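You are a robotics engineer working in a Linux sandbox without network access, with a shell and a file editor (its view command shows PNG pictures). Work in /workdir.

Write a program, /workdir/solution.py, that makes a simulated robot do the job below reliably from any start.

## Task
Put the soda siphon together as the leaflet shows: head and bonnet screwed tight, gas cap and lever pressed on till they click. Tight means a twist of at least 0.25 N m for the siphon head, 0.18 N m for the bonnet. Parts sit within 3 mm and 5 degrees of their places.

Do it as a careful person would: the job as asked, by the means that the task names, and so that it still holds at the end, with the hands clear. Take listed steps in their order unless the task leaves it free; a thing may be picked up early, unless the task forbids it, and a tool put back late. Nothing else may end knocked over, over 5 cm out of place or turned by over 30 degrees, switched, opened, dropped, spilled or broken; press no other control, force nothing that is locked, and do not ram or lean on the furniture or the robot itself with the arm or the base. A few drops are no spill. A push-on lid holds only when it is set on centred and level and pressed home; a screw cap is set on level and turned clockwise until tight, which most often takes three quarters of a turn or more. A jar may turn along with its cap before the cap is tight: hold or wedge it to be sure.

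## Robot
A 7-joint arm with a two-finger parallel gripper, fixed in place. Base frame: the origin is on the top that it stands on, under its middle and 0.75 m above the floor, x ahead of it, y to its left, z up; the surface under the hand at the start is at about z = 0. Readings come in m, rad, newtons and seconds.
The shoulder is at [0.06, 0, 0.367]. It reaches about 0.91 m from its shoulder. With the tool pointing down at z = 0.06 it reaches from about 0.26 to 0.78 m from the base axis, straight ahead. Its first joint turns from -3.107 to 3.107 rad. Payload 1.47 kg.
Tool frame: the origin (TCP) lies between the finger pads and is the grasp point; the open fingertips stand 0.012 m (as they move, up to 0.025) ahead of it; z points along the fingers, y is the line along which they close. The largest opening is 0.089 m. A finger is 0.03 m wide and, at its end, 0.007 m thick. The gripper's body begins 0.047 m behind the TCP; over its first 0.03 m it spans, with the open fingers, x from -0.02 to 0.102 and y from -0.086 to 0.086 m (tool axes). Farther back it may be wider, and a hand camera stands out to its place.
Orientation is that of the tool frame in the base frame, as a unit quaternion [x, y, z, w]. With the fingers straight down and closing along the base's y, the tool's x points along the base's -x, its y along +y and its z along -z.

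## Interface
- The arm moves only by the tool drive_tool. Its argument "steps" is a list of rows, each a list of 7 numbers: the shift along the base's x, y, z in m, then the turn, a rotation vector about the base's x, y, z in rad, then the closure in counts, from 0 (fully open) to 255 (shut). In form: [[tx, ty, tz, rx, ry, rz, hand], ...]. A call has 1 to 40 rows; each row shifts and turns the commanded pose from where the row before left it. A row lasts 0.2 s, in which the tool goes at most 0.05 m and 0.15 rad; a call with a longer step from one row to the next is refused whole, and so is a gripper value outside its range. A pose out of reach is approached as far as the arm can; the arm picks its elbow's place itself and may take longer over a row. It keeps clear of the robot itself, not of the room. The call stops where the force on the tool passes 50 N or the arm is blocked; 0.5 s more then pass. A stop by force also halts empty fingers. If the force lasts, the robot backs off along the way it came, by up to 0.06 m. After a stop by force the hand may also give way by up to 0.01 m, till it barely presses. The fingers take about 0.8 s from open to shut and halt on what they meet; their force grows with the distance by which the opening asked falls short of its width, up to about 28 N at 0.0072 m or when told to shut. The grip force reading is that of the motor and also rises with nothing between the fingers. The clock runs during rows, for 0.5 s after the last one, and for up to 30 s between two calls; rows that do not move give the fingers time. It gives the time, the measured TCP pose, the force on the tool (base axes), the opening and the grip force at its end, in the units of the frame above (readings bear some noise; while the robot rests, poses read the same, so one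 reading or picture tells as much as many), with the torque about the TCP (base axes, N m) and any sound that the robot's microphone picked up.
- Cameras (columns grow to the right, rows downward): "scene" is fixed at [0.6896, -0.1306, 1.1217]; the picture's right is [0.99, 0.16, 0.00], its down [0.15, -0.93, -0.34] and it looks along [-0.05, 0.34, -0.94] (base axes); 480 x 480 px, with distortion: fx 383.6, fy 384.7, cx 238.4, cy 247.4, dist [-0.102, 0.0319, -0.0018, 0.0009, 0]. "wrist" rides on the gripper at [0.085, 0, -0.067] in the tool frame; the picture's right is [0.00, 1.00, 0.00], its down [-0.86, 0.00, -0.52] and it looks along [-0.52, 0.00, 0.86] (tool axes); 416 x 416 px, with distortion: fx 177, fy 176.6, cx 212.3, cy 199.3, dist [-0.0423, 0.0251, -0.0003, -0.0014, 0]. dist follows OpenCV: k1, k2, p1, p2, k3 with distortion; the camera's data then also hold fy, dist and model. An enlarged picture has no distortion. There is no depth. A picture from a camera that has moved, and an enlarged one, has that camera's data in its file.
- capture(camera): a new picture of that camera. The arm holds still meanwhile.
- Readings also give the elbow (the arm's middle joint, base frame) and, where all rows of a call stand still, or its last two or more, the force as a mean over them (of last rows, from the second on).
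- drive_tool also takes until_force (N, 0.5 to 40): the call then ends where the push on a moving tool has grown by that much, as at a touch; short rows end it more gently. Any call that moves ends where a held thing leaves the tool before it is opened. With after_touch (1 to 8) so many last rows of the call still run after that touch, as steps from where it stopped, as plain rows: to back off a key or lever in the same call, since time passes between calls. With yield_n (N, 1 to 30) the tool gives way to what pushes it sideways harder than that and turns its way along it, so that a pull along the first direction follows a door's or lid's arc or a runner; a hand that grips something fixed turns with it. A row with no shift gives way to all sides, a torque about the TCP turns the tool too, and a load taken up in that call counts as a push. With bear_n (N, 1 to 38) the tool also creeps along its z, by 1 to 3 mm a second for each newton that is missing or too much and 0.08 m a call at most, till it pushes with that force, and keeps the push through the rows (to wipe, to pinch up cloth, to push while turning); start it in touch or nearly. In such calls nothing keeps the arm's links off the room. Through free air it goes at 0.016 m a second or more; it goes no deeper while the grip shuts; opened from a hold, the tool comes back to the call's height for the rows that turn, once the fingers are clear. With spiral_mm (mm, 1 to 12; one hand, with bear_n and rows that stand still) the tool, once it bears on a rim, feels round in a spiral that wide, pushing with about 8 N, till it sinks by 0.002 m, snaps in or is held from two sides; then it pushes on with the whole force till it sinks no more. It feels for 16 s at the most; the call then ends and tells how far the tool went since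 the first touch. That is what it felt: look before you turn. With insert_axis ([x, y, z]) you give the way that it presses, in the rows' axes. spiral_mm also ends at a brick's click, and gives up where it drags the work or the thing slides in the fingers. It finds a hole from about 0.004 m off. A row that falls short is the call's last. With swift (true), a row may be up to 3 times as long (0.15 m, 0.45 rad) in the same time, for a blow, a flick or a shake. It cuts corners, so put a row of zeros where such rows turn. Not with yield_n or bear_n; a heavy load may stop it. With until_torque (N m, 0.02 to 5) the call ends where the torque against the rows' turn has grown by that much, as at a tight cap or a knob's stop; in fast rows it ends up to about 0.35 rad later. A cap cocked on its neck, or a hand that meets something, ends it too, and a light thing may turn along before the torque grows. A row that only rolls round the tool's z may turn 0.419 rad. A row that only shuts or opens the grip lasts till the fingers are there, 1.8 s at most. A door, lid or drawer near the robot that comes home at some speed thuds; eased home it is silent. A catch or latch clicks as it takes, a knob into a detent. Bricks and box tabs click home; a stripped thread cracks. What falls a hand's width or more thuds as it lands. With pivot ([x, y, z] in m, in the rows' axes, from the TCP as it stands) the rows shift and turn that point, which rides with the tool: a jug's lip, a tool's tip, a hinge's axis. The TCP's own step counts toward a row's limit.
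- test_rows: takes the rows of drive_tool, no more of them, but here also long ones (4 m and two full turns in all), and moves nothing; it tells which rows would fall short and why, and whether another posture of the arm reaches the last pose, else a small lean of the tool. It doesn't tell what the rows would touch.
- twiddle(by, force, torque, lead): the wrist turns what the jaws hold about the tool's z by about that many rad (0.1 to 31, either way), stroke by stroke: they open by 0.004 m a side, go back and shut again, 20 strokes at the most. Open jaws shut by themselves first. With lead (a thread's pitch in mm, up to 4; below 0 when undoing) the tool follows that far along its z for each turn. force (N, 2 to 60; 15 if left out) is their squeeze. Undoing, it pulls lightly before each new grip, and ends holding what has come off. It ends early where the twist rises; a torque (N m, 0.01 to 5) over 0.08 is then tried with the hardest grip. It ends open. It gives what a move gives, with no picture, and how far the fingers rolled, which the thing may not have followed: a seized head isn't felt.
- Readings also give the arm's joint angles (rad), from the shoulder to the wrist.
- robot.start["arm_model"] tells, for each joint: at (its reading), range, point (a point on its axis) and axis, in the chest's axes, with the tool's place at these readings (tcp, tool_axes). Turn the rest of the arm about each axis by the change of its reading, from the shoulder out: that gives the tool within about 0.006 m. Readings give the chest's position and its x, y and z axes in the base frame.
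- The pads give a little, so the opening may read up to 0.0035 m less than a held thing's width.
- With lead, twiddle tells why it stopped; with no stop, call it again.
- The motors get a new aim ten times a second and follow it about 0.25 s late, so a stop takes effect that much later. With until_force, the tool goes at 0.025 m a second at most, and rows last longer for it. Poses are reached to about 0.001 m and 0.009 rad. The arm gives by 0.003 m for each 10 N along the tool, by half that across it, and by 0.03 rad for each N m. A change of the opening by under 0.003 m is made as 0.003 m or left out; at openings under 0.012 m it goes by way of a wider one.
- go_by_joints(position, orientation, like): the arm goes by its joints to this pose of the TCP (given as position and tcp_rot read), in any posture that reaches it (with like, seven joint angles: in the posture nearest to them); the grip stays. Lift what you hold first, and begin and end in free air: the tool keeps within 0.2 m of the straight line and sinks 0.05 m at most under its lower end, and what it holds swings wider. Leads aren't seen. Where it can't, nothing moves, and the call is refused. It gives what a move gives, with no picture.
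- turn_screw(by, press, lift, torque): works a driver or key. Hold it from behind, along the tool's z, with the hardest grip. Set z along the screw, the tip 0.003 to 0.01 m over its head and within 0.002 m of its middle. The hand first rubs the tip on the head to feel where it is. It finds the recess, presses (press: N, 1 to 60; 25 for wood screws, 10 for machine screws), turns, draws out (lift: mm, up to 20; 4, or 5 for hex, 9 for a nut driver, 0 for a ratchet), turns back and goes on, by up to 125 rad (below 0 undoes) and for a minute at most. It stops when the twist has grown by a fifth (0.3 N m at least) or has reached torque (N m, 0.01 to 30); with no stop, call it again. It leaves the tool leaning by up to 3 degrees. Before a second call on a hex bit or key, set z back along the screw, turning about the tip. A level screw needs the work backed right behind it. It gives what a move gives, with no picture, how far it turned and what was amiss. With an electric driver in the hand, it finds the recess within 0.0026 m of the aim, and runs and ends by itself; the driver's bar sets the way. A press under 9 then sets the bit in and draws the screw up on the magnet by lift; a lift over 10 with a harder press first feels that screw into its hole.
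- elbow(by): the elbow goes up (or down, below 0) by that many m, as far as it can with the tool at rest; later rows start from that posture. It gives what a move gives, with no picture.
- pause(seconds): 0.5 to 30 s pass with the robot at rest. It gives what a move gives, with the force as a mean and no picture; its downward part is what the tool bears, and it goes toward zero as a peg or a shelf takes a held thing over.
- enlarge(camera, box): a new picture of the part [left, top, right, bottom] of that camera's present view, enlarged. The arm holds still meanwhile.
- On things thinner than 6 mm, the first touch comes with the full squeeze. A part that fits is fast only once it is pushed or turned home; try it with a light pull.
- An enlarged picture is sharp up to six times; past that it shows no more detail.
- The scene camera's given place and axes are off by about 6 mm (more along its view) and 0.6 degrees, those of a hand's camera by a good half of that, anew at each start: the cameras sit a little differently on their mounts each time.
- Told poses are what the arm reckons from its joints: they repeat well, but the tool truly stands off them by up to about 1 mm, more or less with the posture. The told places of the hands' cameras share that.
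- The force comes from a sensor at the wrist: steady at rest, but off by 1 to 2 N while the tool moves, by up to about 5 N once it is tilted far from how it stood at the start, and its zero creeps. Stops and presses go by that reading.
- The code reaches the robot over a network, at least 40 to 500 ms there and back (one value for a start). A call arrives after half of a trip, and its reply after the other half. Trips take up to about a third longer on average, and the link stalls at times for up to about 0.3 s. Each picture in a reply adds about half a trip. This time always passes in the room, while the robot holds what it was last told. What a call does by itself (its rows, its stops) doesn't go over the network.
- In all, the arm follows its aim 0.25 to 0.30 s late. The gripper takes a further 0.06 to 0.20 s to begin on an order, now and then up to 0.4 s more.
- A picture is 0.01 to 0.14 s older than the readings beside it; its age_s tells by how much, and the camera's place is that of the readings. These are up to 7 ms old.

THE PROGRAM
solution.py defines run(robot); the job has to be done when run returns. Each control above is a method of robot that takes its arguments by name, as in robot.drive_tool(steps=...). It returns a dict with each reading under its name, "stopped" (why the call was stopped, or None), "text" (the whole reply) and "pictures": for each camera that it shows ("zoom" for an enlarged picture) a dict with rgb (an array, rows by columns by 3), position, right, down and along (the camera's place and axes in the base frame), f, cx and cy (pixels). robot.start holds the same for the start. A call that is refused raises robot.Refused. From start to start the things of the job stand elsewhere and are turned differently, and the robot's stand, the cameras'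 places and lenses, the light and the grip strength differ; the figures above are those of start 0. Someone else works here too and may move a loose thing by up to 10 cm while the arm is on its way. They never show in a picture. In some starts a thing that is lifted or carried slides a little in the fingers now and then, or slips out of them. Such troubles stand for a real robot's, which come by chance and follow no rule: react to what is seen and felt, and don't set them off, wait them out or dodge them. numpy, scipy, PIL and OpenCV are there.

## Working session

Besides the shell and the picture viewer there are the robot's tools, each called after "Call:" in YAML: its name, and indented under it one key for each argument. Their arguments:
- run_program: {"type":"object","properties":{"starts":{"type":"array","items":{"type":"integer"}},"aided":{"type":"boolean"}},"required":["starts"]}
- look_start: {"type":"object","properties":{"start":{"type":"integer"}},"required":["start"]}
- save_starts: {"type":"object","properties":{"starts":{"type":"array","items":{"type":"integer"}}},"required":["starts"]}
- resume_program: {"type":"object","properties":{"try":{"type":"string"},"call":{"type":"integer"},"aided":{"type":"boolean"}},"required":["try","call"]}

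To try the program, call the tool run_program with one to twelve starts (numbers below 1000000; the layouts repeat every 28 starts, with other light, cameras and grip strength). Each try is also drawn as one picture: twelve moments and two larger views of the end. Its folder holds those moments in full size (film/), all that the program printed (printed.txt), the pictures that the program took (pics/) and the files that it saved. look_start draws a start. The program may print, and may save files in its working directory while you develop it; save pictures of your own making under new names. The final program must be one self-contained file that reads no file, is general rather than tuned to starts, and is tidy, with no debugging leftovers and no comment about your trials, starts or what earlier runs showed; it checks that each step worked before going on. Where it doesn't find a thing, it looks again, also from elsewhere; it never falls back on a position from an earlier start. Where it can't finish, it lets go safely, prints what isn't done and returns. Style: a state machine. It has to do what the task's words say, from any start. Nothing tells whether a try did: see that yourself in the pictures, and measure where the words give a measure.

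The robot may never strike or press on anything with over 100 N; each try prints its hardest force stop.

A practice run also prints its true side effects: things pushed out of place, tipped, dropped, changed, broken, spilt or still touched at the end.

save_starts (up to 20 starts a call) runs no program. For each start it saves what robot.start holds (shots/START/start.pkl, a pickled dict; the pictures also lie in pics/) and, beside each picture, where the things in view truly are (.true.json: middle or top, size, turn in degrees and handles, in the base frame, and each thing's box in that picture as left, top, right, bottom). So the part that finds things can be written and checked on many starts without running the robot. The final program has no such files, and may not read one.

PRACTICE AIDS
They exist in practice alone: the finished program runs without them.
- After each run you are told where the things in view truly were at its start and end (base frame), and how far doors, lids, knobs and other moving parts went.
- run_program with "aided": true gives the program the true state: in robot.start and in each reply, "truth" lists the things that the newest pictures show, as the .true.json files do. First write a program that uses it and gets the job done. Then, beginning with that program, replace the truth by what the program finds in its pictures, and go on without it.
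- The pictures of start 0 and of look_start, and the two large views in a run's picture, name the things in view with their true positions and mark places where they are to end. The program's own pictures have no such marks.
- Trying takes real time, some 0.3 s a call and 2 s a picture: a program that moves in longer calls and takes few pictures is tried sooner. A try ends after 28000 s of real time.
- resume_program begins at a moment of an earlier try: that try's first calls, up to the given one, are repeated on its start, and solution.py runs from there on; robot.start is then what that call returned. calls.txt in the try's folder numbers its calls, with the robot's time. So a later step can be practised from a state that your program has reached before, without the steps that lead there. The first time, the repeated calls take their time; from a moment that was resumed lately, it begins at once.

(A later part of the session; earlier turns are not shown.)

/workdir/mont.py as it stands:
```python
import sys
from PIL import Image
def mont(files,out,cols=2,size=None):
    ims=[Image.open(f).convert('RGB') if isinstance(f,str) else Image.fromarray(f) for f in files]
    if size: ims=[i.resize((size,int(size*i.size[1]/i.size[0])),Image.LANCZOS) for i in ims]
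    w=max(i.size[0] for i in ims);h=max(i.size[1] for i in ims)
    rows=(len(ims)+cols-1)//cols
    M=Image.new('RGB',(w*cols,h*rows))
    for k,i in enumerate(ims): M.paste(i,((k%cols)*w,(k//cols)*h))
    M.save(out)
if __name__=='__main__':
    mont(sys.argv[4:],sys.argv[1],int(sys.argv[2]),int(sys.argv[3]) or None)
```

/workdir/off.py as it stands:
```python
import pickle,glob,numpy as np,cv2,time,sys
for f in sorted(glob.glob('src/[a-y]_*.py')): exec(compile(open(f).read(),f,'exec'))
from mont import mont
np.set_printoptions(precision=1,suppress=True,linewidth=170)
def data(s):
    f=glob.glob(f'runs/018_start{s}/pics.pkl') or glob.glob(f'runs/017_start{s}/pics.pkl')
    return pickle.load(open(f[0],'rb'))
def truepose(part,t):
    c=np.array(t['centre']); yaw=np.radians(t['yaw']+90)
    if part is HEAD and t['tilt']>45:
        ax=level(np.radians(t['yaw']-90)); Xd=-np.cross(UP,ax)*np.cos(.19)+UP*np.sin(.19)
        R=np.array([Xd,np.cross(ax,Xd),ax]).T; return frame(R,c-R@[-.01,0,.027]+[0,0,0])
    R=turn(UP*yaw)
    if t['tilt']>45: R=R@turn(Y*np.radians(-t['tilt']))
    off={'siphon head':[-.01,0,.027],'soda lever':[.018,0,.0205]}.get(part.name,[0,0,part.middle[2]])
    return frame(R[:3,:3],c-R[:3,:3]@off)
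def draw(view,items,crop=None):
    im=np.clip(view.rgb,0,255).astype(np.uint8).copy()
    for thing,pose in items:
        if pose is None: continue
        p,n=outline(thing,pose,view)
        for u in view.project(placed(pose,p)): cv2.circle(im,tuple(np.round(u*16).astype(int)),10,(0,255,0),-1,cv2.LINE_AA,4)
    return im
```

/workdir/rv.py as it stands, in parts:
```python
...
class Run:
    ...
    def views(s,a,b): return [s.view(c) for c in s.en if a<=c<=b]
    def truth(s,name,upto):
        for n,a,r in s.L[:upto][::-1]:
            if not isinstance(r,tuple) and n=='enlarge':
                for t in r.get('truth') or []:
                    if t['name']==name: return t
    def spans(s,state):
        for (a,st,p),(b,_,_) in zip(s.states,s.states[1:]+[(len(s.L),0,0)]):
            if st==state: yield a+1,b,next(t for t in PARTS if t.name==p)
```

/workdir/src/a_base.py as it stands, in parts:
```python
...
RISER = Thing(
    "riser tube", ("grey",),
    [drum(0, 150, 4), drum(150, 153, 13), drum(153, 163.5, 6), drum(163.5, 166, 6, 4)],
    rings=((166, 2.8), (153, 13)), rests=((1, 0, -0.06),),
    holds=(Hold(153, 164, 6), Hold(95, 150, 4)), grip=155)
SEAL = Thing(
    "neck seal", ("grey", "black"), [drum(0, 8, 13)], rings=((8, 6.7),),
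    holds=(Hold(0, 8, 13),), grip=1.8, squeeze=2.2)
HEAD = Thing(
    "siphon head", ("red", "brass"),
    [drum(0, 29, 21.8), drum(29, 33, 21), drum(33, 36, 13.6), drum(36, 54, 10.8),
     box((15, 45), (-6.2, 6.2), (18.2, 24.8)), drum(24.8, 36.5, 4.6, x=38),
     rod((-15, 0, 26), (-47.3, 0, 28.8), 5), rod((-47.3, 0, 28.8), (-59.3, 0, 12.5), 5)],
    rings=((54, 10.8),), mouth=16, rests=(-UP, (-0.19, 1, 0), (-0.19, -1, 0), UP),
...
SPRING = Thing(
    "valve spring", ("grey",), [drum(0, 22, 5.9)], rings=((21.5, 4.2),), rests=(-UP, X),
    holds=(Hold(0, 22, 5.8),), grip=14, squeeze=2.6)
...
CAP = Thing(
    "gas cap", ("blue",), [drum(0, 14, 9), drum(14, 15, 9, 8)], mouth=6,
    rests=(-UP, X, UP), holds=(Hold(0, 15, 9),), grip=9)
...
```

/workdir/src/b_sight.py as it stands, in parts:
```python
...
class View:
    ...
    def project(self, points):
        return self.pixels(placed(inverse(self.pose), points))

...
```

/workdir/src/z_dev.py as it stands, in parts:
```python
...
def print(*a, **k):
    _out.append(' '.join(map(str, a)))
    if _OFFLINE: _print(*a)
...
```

Call:
run_program:
  starts: [1,3,4,8,10,11,12,13]
  aided: true

```text
start 1: the program crashed; ended at 129 s after 72 calls; force stops 0; side effects: sif riser is still touched; picture: runs/027_start1/film.png
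truly, at the start (base frame, m): riser tube middle [0.69, -0.37, 0.101], turned -164.0 degrees; neck seal middle [0.373, -0.443, 0.004], turned -144.0 degrees; valve spring middle [0.723, -0.232, 0.011], turned 90.0 degrees; valve pin middle [0.342, -0.18, 0.021], turned -112.0 degrees; siphon head middle [0.271, -0.337, 0.02], turned 83.0 degrees; bonnet middle [0.42, -0.17, 0.014], turned 51.0 degrees; gas cap middle [0.448, -0.064, 0.008], turned 107.0 degrees; soda lever middle [0.091, -0.306, 0.02], turned -136.0 degrees; siphon bottle middle [0.45, -0.295, 0.088], turned 180.0 degrees
truly, at the end (base frame, m): riser tube middle [0.45, -0.294, 0.281], turned 90.0 degrees; neck seal middle [0.373, -0.443, 0.004], turned -144.0 degrees; valve spring middle [0.723, -0.232, 0.011], turned 90.0 degrees; valve pin middle [0.342, -0.18, 0.021], turned -112.0 degrees; siphon head middle [0.271, -0.337, 0.02], turned 83.0 degrees; bonnet middle [0.42, -0.17, 0.014], turned 51.0 degrees; gas cap middle [0.448, -0.064, 0.008], turned 107.0 degrees; soda lever middle [0.091, -0.306, 0.02], turned -136.0 degrees; siphon bottle middle [0.45, -0.295, 0.088], turned 180.0 degrees; peg board middle [0.633, -0.371, 0.084], turned -164.0 degrees
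calls 72 t=129 cpu 38
Traceback (most recent call last):
  File "solution.py", line 1770, in run
    try: job.run()
         ~~~~~~~^^
  File "solution.py", line 1277, in run
    state = getattr(self, state.name.lower())()
  File "solution.py", line 1725, in g
    return f(self)
  File "solution.py", line 1507, in place
    self.carry(goal)
    ~~~~~~~~~~^^^^^^
  File "solution.py", line 1765, in _c
    if p.fuse: j.arm.note(p.drop()); raise Setback('it has slipped out of the fingers')
                          ~~~~~~^^
  File "solution.py", line 1703, in drop
    print(f'    CHAOS drop at {np.array(_log[-1][2]["position"]) * 1000}')
                                        ~~~~~~~~~~~^^^^^^^^^^^^
KeyError: 'position'

start 3: the program crashed; ended at 131 s after 70 calls; force stops 0; side effects: sif riser is still touched; picture: runs/027_start3/film.png
truly, at the start (base frame, m): riser tube middle [0.256, 0.459, 0.101], turned -6.0 degrees; neck seal middle [0.499, 0.179, 0.004], turned 87.0 degrees; valve spring middle [0.456, 0.197, 0.011], turned 117.0 degrees; valve pin middle [0.335, 0.212, 0.021], turned -62.0 degrees; siphon head middle [0.643, 0.377, 0.02], turned 133.0 degrees; bonnet middle [0.589, 0.176, 0.014], turned 131.0 degrees; gas cap middle [0.57, 0.231, 0.008], turned 82.0 degrees; soda lever middle [0.735, 0.252, 0.02], turned 65.0 degrees; siphon bottle middle [0.45, 0.295, 0.088], turned 0.0 degrees; peg board middle [0.309, 0.439, 0.084], turned -6.0 degrees
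truly, at the end (base frame, m): riser tube middle [0.45, 0.296, 0.281], turned 0.0 degrees; neck seal middle [0.499, 0.179, 0.004], turned 87.0 degrees; valve spring middle [0.456, 0.197, 0.011], turned 117.0 degrees; valve pin middle [0.335, 0.212, 0.021], turned -62.0 degrees; siphon head middle [0.643, 0.377, 0.02], turned 133.0 degrees; bonnet middle [0.589, 0.176, 0.014], turned 131.0 degrees; gas cap middle [0.57, 0.231, 0.008], turned 82.0 degrees; soda lever middle [0.735, 0.252, 0.02], turned 65.0 degrees; siphon bottle middle [0.45, 0.295, 0.088], turned 0.0 degrees; peg board middle [0.309, 0.439, 0.084], turned -6.0 degrees
calls 70 t=131 cpu 38
Traceback (most recent call last):
  File "solution.py", line 1770, in run
    try: job.run()
         ~~~~~~~^^
  File "solution.py", line 1277, in run
    state = getattr(self, state.name.lower())()
  File "solution.py", line 1725, in g
    return f(self)
  File "solution.py", line 1507, in place
    self.carry(goal)
    ~~~~~~~~~~^^^^^^
  File "solution.py", line 1765, in _c
    if p.fuse: j.arm.note(p.drop()); raise Setback('it has slipped out of the fingers')
                          ~~~~~~^^
  File "solution.py", line 1703, in drop
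    print(f'    CHAOS drop at {np.array(_log[-1][2]["position"]) * 1000}')
                                        ~~~~~~~~~~~^^^^^^^^^^^^
KeyError: 'position'

start 4: the program ran to its end; ended at 856 s after 474 calls; force stops 0; side effects: none; picture: runs/027_start4/film.png
truly, at the start (base frame, m): riser tube middle [0.656, -0.268, 0.101], turned -152.0 degrees; neck seal middle [0.464, -0.287, 0.004], turned 104.0 degrees; valve spring middle [0.587, -0.422, 0.011], turned 158.0 degrees; valve pin middle [0.583, -0.154, 0.021], turned -125.0 degrees; siphon head middle [0.013, -0.325, 0.02], turned 116.0 degrees; bonnet middle [0.211, -0.434, 0.014], turned -157.0 degrees; gas cap middle [0.484, -0.175, 0.008], turned 168.0 degrees; soda lever middle [0.121, -0.364, 0.02], turned 27.0 degrees; siphon bottle middle [0.35, -0.295, 0.088], turned 180.0 degrees
truly, at the end (base frame, m): riser tube middle [0.35, -0.295, 0.104], turned -136.0 degrees; neck seal middle [0.35, -0.295, 0.178], turned 144.0 degrees; valve spring middle [0.587, -0.422, 0.011], turned 158.0 degrees; valve pin middle [0.583, -0.154, 0.021], turned -125.0 degrees; siphon head middle [0.027, -0.342, 0.024], turned -37.0 degrees; bonnet middle [0.211, -0.434, 0.014], turned -157.0 degrees; gas cap middle [0.484, -0.175, 0.008], turned 168.0 degrees; soda lever middle [0.121, -0.364, 0.02], turned 27.0 degrees; leaflet middle [0.086, -0.604, 0.133], turned 178.0 degrees; siphon bottle middle [0.35, -0.295, 0.088], turned 180.0 degrees
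riser tube, PLACE: a move was cut short (the held thing left the tool)
neck seal, PLACE: a move was cut short (the held thing left the tool)
neck seal, CHECK: it is not home; off by [-0.4  0.1  0.6] mm
siphon head, SET_DOWN: a move was cut short (the held thing left the tool)
siphon head, LOCATE: it is not where it was seen
siphon head, LOCATE: it is not where it was seen
siphon head, LOCATE: it is not where it was seen
siphon head, LOCATE: it is not where it was seen
siphon head, LOCATE: it is not where it was seen
siphon head, LOCATE: it is not where it was seen
siphon head, LOCATE: it is not where it was seen
siphon head, LOCATE: it is not where it was seen
siphon head, LOCATE: it is not where it was seen
Not done: siphon head, valve spring, valve pin, bonnet, gas cap, soda lever
calls 474 t=855 cpu 216

start 8: the program ran to its end; ended at 869 s after 643 calls; force stops 0; side effects: none; picture: runs/027_start8/film.png
truly, at the start (base frame, m): riser tube middle [0.274, 0.112, 0.101], turned 14.0 degrees; neck seal middle [0.524, -0.034, 0.004], turned 100.0 degrees; valve spring middle [0.455, 0.076, 0.011], turned 113.0 degrees; valve pin middle [0.363, 0.297, 0.021], turned 57.0 degrees; siphon head middle [0.742, 0.186, 0.02], turned -137.0 degrees; bonnet middle [0.55, 0.296, 0.014], turned 143.0 degrees; gas cap middle [0.534, 0.047, 0.008], turned -94.0 degrees; soda lever middle [0.66, 0.071, 0.02], turned -142.0 degrees; peg board middle [0.331, 0.111, 0.084], turned 14.0 degrees; siphon bottle middle [0.55, 0.195, 0.088], turned 0.0 degrees
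truly, at the end (base frame, m): riser tube middle [0.439, 0.068, 0.016], turned 22.0 degrees; neck seal middle [0.524, -0.034, 0.004], turned 100.0 degrees; valve spring middle [0.455, 0.076, 0.011], turned 113.0 degrees; valve pin middle [0.363, 0.297, 0.021], turned 57.0 degrees; siphon head middle [0.742, 0.186, 0.02], turned -137.0 degrees; bonnet middle [0.55, 0.296, 0.014], turned 143.0 degrees; gas cap middle [0.534, 0.047, 0.008], turned -94.0 degrees; soda lever middle [0.66, 0.071, 0.02], turned -142.0 degrees; siphon bottle middle [0.55, 0.195, 0.088], turned 0.0 degrees
riser tube, PLACE: a move was cut short (the held thing left the tool)
riser tube, LOCATE: it is not where it was seen
riser tube, LOCATE: it is not where it was seen
riser tube, LOCATE: it is not where it was seen
riser tube, LOCATE: it is not where it was seen
riser tube, LOCATE: it is not where it was seen
riser tube, SURVEY: it is not to be seen
riser tube, SURVEY: it is not to be seen
riser tube, SURVEY: it is not to be seen
riser tube, SURVEY: it is not to be seen
Not done: riser tube, neck seal, siphon head, valve spring, valve pin, bonnet, gas cap, soda lever
calls 643 t=868 cpu 276

start 10: the program ran to its end; ended at 615 s after 356 calls; force stops 0; side effects: none; picture: runs/027_start10/film.png
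truly, at the start (base frame, m): riser tube middle [0.157, 0.287, 0.101], turned -11.0 degrees; neck seal middle [0.403, 0.437, 0.004], turned 164.0 degrees; valve spring middle [0.171, 0.402, 0.011], turned -15.0 degrees; valve pin middle [0.436, 0.161, 0.021], turned 80.0 degrees; siphon head middle [0.595, 0.315, 0.02], turned 66.0 degrees; bonnet middle [0.684, 0.358, 0.014], turned 171.0 degrees; gas cap middle [0.553, 0.426, 0.008], turned 30.0 degrees; soda lever middle [0.552, 0.146, 0.02], turned -152.0 degrees; siphon bottle middle [0.45, 0.295, 0.088], turned 0.0 degrees; peg board middle [0.208, 0.262, 0.084], turned -11.0 degrees
truly, at the end (base frame, m): riser tube middle [0.28, 0.371, 0.009], turned -55.0 degrees; neck seal middle [0.403, 0.437, 0.004], turned 164.0 degrees; valve spring middle [0.171, 0.402, 0.011], turned -15.0 degrees; valve pin middle [0.436, 0.161, 0.021], turned 80.0 degrees; siphon head middle [0.595, 0.315, 0.02], turned 66.0 degrees; bonnet middle [0.684, 0.358, 0.014], turned 171.0 degrees; gas cap middle [0.553, 0.426, 0.008], turned 30.0 degrees; soda lever middle [0.552, 0.146, 0.02], turned -152.0 degrees; peg board middle [0.208, 0.261, 0.084], turned -11.0 degrees; siphon bottle middle [0.45, 0.295, 0.088], turned 0.0 degrees; gas cartridge box middle [0.03, 0.645, 0.036], turned 6.0 degrees
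riser tube, PLACE: a move was cut short (the held thing left the tool; the commanded pose is now the measured 
riser tube, LOCATE: it is not where it was seen
riser tube, LOCATE: it is not where it was seen
riser tube, LOCATE: it is not where it was seen
riser tube, LOCATE: it is not where it was seen
riser tube, LOCATE: it is not where it was seen
riser tube, LOCATE: it is not where it was seen
riser tube, LOCATE: it is not where it was seen
riser tube, LOCATE: it is not where it was seen
riser tube, LOCATE: it is not where it was seen
Not done: riser tube, neck seal, siphon head, valve spring, valve pin, bonnet, gas cap, soda lever
calls 356 t=615 cpu 239

start 11: the program crashed; ended at 151 s after 72 calls; force stops 0; side effects: sif riser is still touched; picture: runs/027_start11/film.png
truly, at the start (base frame, m): riser tube middle [0.676, 0.332, 0.101], turned -170.0 degrees; neck seal middle [0.729, 0.429, 0.004], turned 33.0 degrees; valve spring middle [0.498, 0.281, 0.006], turned -137.0 degrees; valve pin middle [0.4, 0.167, 0.021], turned 2.0 degrees; siphon head middle [0.473, -0.002, 0.02], turned -46.0 degrees; bonnet middle [0.313, -0.028, 0.014], turned 164.0 degrees; gas cap middle [0.586, 0.068, 0.008], turned 29.0 degrees; soda lever middle [0.269, 0.108, 0.02], turned -180.0 degrees; siphon bottle middle [0.527, 0.18, 0.088], turned -135.0 degrees; leaflet middle [0.598, -0.202, 0.133], turned -139.0 degrees
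truly, at the end (base frame, m): riser tube middle [0.527, 0.18, 0.278], turned 123.0 degrees; neck seal middle [0.729, 0.429, 0.004], turned 33.0 degrees; valve spring middle [0.498, 0.281, 0.006], turned -137.0 degrees; valve pin middle [0.4, 0.167, 0.021], turned 2.0 degrees; siphon head middle [0.473, -0.002, 0.02], turned -46.0 degrees; bonnet middle [0.313, -0.028, 0.014], turned 164.0 degrees; gas cap middle [0.586, 0.068, 0.008], turned 29.0 degrees; soda lever middle [0.269, 0.108, 0.02], turned -180.0 degrees; siphon bottle middle [0.527, 0.18, 0.088], turned -135.0 degrees; peg board middle [0.619, 0.337, 0.084], turned -171.0 degrees
calls 72 t=150 cpu 38
Traceback (most recent call last):
  File "solution.py", line 1770, in run
    try: job.run()
         ~~~~~~~^^
  File "solution.py", line 1277, in run
    state = getattr(self, state.name.lower())()
  File "solution.py", line 1725, in g
    return f(self)
  File "solution.py", line 1507, in place
    self.carry(goal)
    ~~~~~~~~~~^^^^^^
  File "solution.py", line 1765, in _c
    if p.fuse: j.arm.note(p.drop()); raise Setback('it has slipped out of the fingers')
                          ~~~~~~^^
  File "solution.py", line 1703, in drop
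    print(f'    CHAOS drop at {np.array(_log[-1][2]["position"]) * 1000}')
                                        ~~~~~~~~~~~^^^^^^^^^^^^
KeyError: 'position'

start 12: the program ran to its end; ended at 851 s after 579 calls; force stops 0; side effects: none; picture: runs/027_start12/film.png
truly, at the start (base frame, m): riser tube middle [0.753, -0.193, 0.101], turned -180.0 degrees; neck seal middle [0.355, -0.073, 0.004], turned 43.0 degrees; valve spring middle [0.606, -0.208, 0.011], turned -113.0 degrees; valve pin middle [0.482, 0.012, 0.021], turned -58.0 degrees; siphon head middle [0.396, 0.033, 0.02], turned -6.0 degrees; bonnet middle [0.303, -0.277, 0.014], turned -83.0 degrees; gas cap middle [0.15, -0.302, 0.008], turned -161.0 degrees; soda lever middle [0.349, -0.151, 0.02], turned -177.0 degrees; siphon bottle middle [0.5, -0.145, 0.088], turned 180.0 degrees
truly, at the end (base frame, m): riser tube middle [0.499, -0.145, 0.104], turned -117.0 degrees; neck seal middle [0.305, -0.068, 0.012], turned 166.0 degrees; valve spring middle [0.606, -0.208, 0.011], turned -113.0 degrees; valve pin middle [0.482, 0.012, 0.021], turned -58.0 degrees; siphon head middle [0.396, 0.033, 0.02], turned -6.0 degrees; soda lever middle [0.349, -0.151, 0.02], turned -177.0 degrees; peg board middle [0.697, -0.178, 0.084], turned -180.0 degrees; siphon bottle middle [0.5, -0.145, 0.088], turned 180.0 degrees
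riser tube, PLACE: a move was cut short (the held thing left the tool)
neck seal, PLACE: a move was cut short (the held thing left the tool)
neck seal, LOCATE: it is not where it was seen
neck seal, LOCATE: it is not where it was seen
neck seal, LOCATE: it is not where it was seen
neck seal, LOCATE: it is not where it was seen
neck seal, LOCATE: it is not where it was seen
neck seal, LOCATE: it is not where it was seen
neck seal, LOCATE: it is not where it was seen
neck seal, LOCATE: it is not where it was seen
neck seal, LOCATE: it is not where it was seen
Not done: neck seal, siphon head, valve spring, valve pin, bonnet, gas cap, soda lever
calls 579 t=851 cpu 217

start 13: the program ran to its end; ended at 1930 s after 1149 calls; force stops 0; side effects: none; picture: runs/027_start13/film.png
truly, at the start (base frame, m): riser tube middle [0.263, 0.192, 0.101], turned 11.0 degrees; neck seal middle [0.396, 0.074, 0.004], turned 53.0 degrees; valve spring middle [0.635, 0.16, 0.011], turned 169.0 degrees; valve pin middle [0.337, 0.3, 0.021], turned 44.0 degrees; siphon head middle [0.832, 0.235, 0.02], turned -14.0 degrees; bonnet middle [0.499, 0.057, 0.014], turned -7.0 degrees; gas cap middle [0.43, 0.299, 0.008], turned -104.0 degrees; soda lever middle [0.647, 0.059, 0.02], turned 133.0 degrees; siphon bottle middle [0.55, 0.195, 0.088], turned 0.0 degrees; peg board middle [0.32, 0.187, 0.084], turned 11.0 degrees
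truly, at the end (base frame, m): valve pin middle [0.55, 0.195, 0.22], turned 161.0 degrees; siphon head middle [0.559, 0.194, 0.182], turned 87.0 degrees; bonnet middle [0.55, 0.195, 0.212], turned -74.0 degrees; gas cap middle [0.362, 0.624, 0.009], turned 150.0 degrees; soda lever middle [0.647, 0.059, 0.02], turned 133.0 degrees; siphon bottle middle [0.55, 0.195, 0.088], turned 1.0 degrees; leaflet middle [0.708, 0.413, 0.133], turned 4.0 degrees; peg board middle [0.32, 0.187, 0.084], turned 11.0 degrees
riser tube, PLACE: a move was cut short (the held thing left the tool)
neck seal, PLACE: a move was cut short (the held thing left the tool)
siphon head, SET_DOWN: a move was cut short (the held thing left the tool)
siphon head, PLACE: a move was cut short (the held thing left the tool; the commanded pose is now the measured
valve spring, PLACE: a move was cut short (the held thing left the tool)
valve spring, LOCATE: it is not where it was seen
valve spring, LOCATE: it is not where it was seen
valve spring, LOCATE: it is not where it was seen
valve spring, LOCATE: it is not where it was seen
valve spring, LOCATE: it is not where it was seen
valve spring, LOCATE: it is not where it was seen
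valve pin, PLACE: a move was cut short (the held thing left the tool)
bonnet, PLACE: a move was cut short (the held thing left the tool)
gas cap, PLACE: a move was cut short (the held thing left the tool)
gas cap, LOCATE: it is not where it was seen
gas cap, LOCATE: it is not where it was seen
gas cap, PLAN: there is no way to take it
gas cap, LOCATE: it is not where it was seen
gas cap, LOCATE: it is not where it was seen
gas cap, LOCATE: it is not where it was seen
gas cap, LOCATE: it is not where it was seen
gas cap, PLAN: there is no way to take it
gas cap, LOCATE: it is not where it was seen
Not done: gas cap, soda lever
calls 1149 t=1930 cpu 329
```

```bash
cd /workdir && sed -i 's/{np.array(_log\[-1\]\[2\]\["position"\]) \* 1000}/{arm.pose[:3, 3] * 1000}/' src/z_dev.py && cat > t21.py <<'EOF'
from rv import *
ims=[]
for name,part in (('027_start4',HEAD),('027_start8',RISER),('027_start10',RISER),('027_start12',SEAL),('027_start13',SPRING),('027_start13',CAP)):
    r=Run(name); a,b,p=[s for s in r.spans('survey') if s[2] is part][1 if part is RISER else 0]
    t=r.truth(part.name,b) ; print(name,a,t)
    c=np.array(t['centre']); vs=r.views(a,b); vs=sorted(vs,key=lambda v:np.abs(v.project(c)-208).max())[:2]
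    for v in vs:
        im=v.rgb.astype(np.uint8).copy(); cv2.circle(im,tuple(v.project(c).astype(int)),40,(0,255,0),1); ims.append(im)
    a,b,p=[s for s in r.spans('locate') if s[2] is part and s[0]>a][0]; ims+=[v.rgb.astype(np.uint8) for v in r.views(a,b)][:3]
    while len(ims)%5: ims.append(ims[-1]*0)
mont(ims,'v/a.png',5,300)
EOF
python3 t21.py; grep -h -A4 "CHAOS" runs/027_start{4,8,10,12,13}/dev.txt | grep -v recover | cut -c1-150 | grep -e CHAOS -e heard
```

```text
027_start4 207 {'name': 'siphon head', 'centre': [0.027, -0.342, 0.024], 'size': [0.044, 0.11, 0.054], 'yaw': -37.0, 'tilt': 116, 'foot_top_z': [-0.024, 0.072]}
027_start8 79 {'name': 'riser tube', 'centre': [0.439, 0.068, 0.016], 'size': [0.026, 0.026, 0.166], 'yaw': 22.0, 'tilt': 92, 'foot_top_z': [-0.003, 0.035]}
027_start10 76 {'name': 'riser tube', 'centre': [0.28, 0.371, 0.009], 'size': [0.026, 0.026, 0.166], 'yaw': -55.0, 'tilt': 87, 'foot_top_z': [-0.014, 0.032]}
027_start12 146 {'name': 'neck seal', 'centre': [0.305, -0.068, 0.012], 'size': [0.026, 0.026, 0.008], 'yaw': 166.0, 'tilt': 90, 'foot_top_z': [-0.005, 0.029]}
027_start13 409 {'name': 'valve spring', 'centre': [0.653, 0.128, 0.006], 'size': [0.012, 0.012, 0.022], 'yaw': -39.0, 'tilt': 90, 'foot_top_z': [-0.002, 0.014]}
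027_start13 902 {'name': 'gas cap', 'centre': [0.362, 0.624, 0.009], 'size': [0.018, 0.018, 0.015], 'yaw': 150.0, 'tilt': 87, 'foot_top_z': [-0.003, 0.021]}
    CHAOS drop at [ 349.5 -295.2  379.2]
      heard thud at call 75
    CHAOS drop at [ 350.2 -295.3  240.9]
    CHAOS drop at [  52.1 -316.4   62.2]
    CHAOS drop at [404.3 158.1 414.3]
      heard thud, thud at call 74
    CHAOS drop at [213.6 307.  386.7]
    CHAOS drop at [ 750.5 -190.8  379.1]
      heard thud at call 72
    CHAOS drop at [ 443.2 -110.7  216.9]
      heard thud at call 141
    CHAOS drop at [548.9 195.1 378.3]
      heard thud at call 73
    CHAOS drop at [498.3 139.3 189.1]
      heard thud at call 100
    CHAOS drop at [720.3 119.6 133.4]
      heard thud at call 173
    CHAOS drop at [645.3 153.2 120.4]
    CHAOS drop at [550.3 194.7 329.3]
      heard thud at call 715
    CHAOS drop at [494.6 102.7  85.3]
    CHAOS drop at [428.7 298.  261.5]
      heard thud at call 897
```

View /workdir/v/a.png

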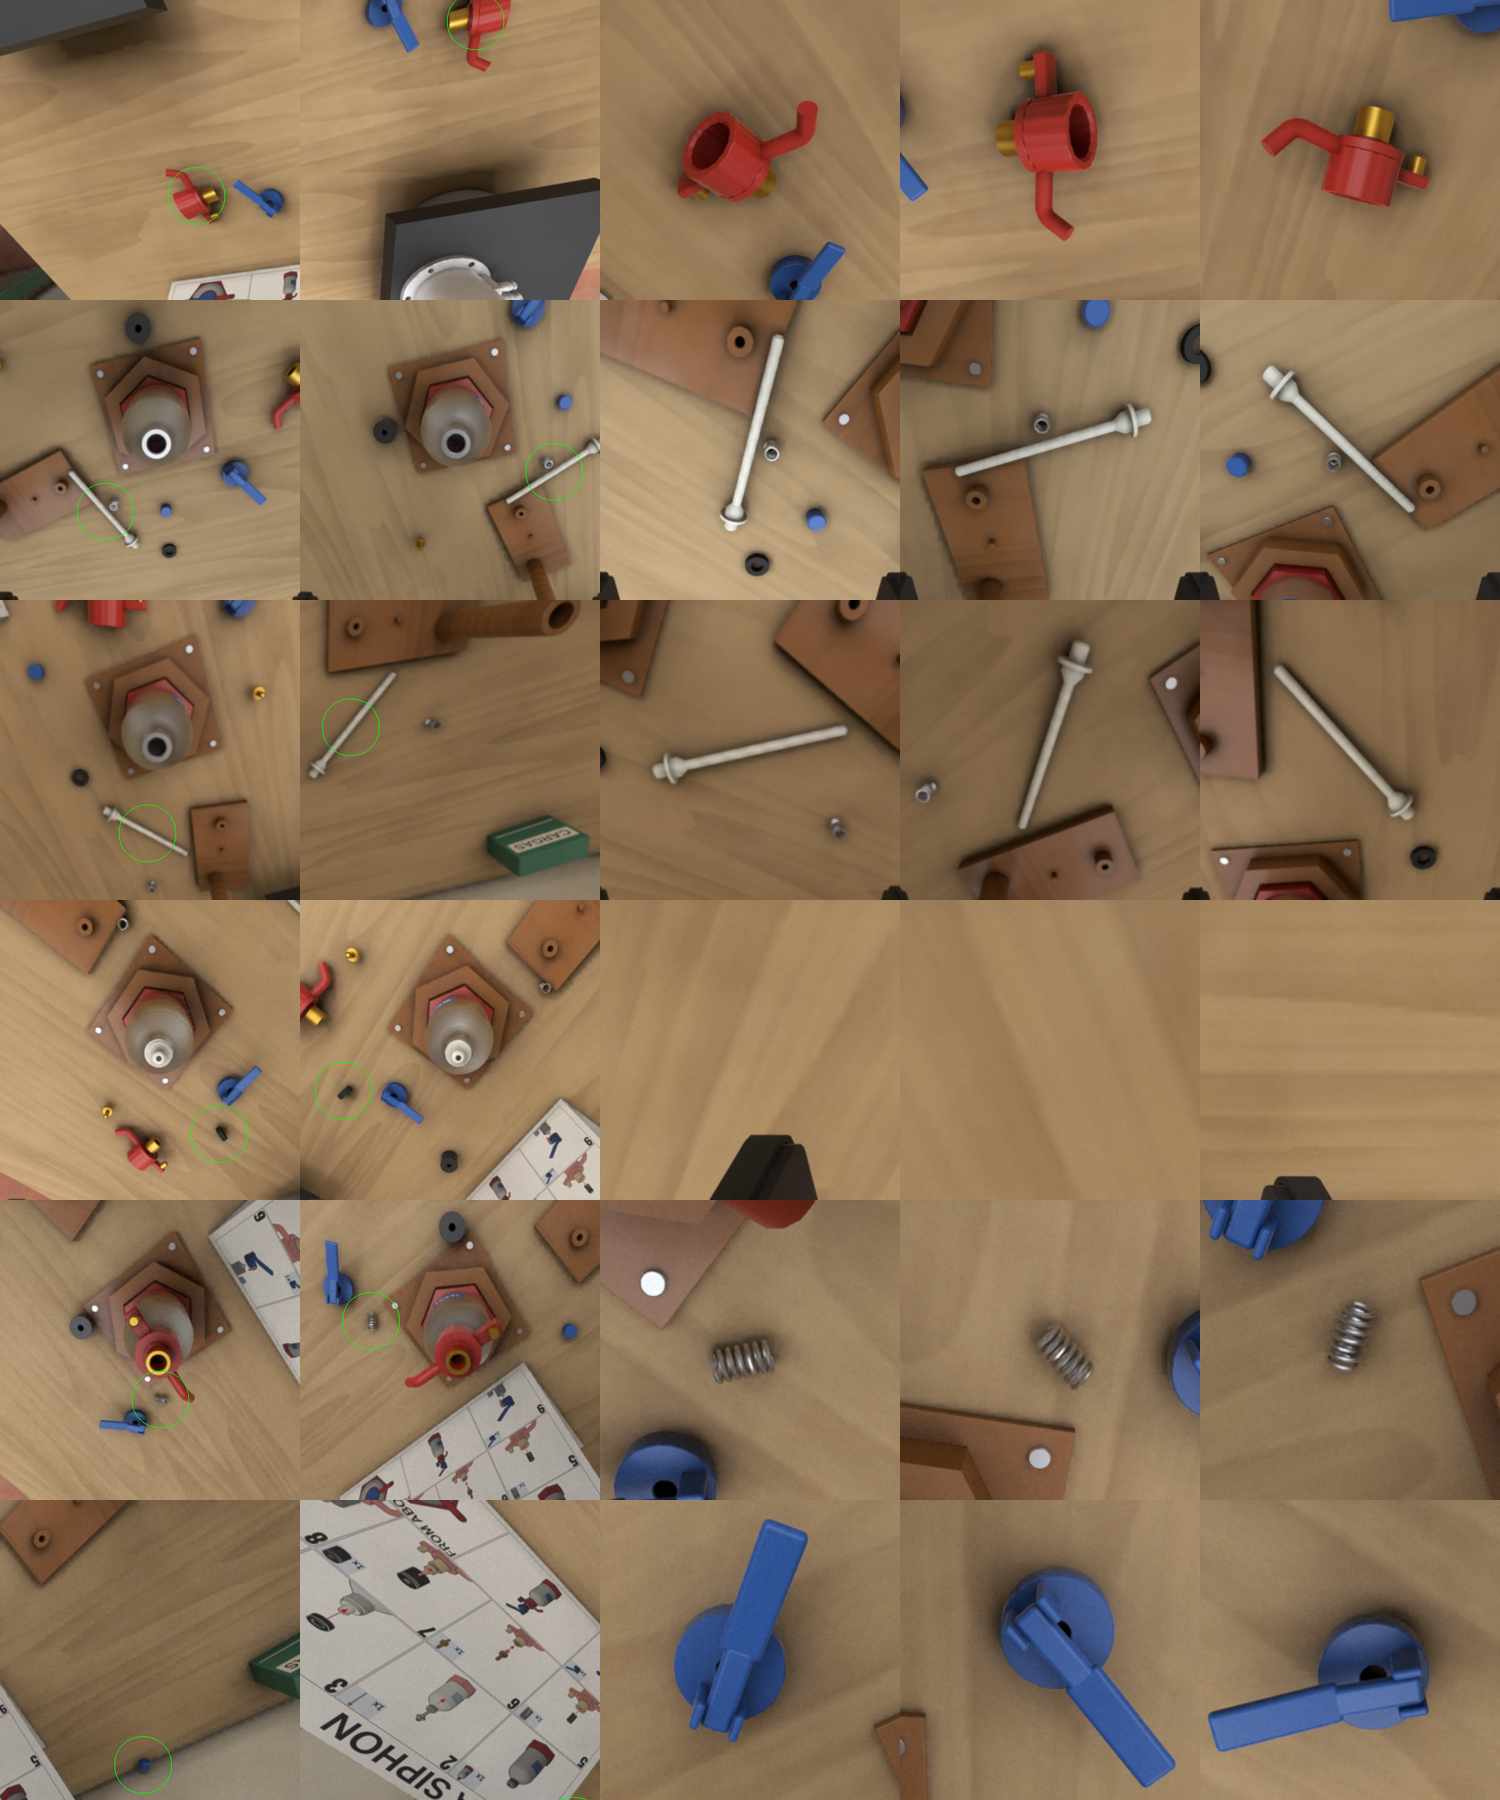

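```bash
cd /workdir && python3 mont.py v/a.png 4 420 runs/027_start13/film/$(ls runs/027_start13/film | head -1) runs/027_start12/film/$(ls runs/027_start12/film | head -1) runs/027_start11/film/$(ls runs/027_start11/film | head -1) runs/026_start17/film/$(ls runs/026_start17/film | head -1) shots/13/pics/*scene.png shots/12/pics/*scene.png shots/11/pics/*scene.png shots/17/pics/*scene.png shots/10/pics/*wrist.png shots/12/pics/*wrist.png shots/11/pics/*wrist.png shots/17/pics/*wrist.png; ls runs/027_start13/film; grep -A1 "survey neck" runs/027_start12/dev.txt | cut -c1-100 | head -12
```

```text
00_0s.png
01_51s.png
02_123s.png
03_196s.png
04_291s.png
05_474s.png
06_663s.png
07_962s.png
08_1135s.png
09_1400s.png
10_1641s.png
11_1930s.png
[145 t=265] survey neck seal
    neck seal [ 790.9 -362.2] e568 | siphon head [394.1  30.7] e3 | valve spring [ 604.3 -208.7] e2 
--
[185 t=323] survey neck seal
    neck seal [300.6 -68. ] e4 | siphon head [393.9  30.7] e3 | valve spring [ 604.3 -208.6] e2 | va
--
[209 t=365] survey neck seal
    neck seal [882.4 -49.1] e578 | siphon head [394.   30.6] e3 | valve spring [ 604.2 -208.7] e2 | 
--
[283 t=451] survey neck seal
    neck seal [301.6 -67.5] e3 | siphon head [393.8  30.9] e3 | valve spring [ 604.  -208.5] e2 | va
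--
```

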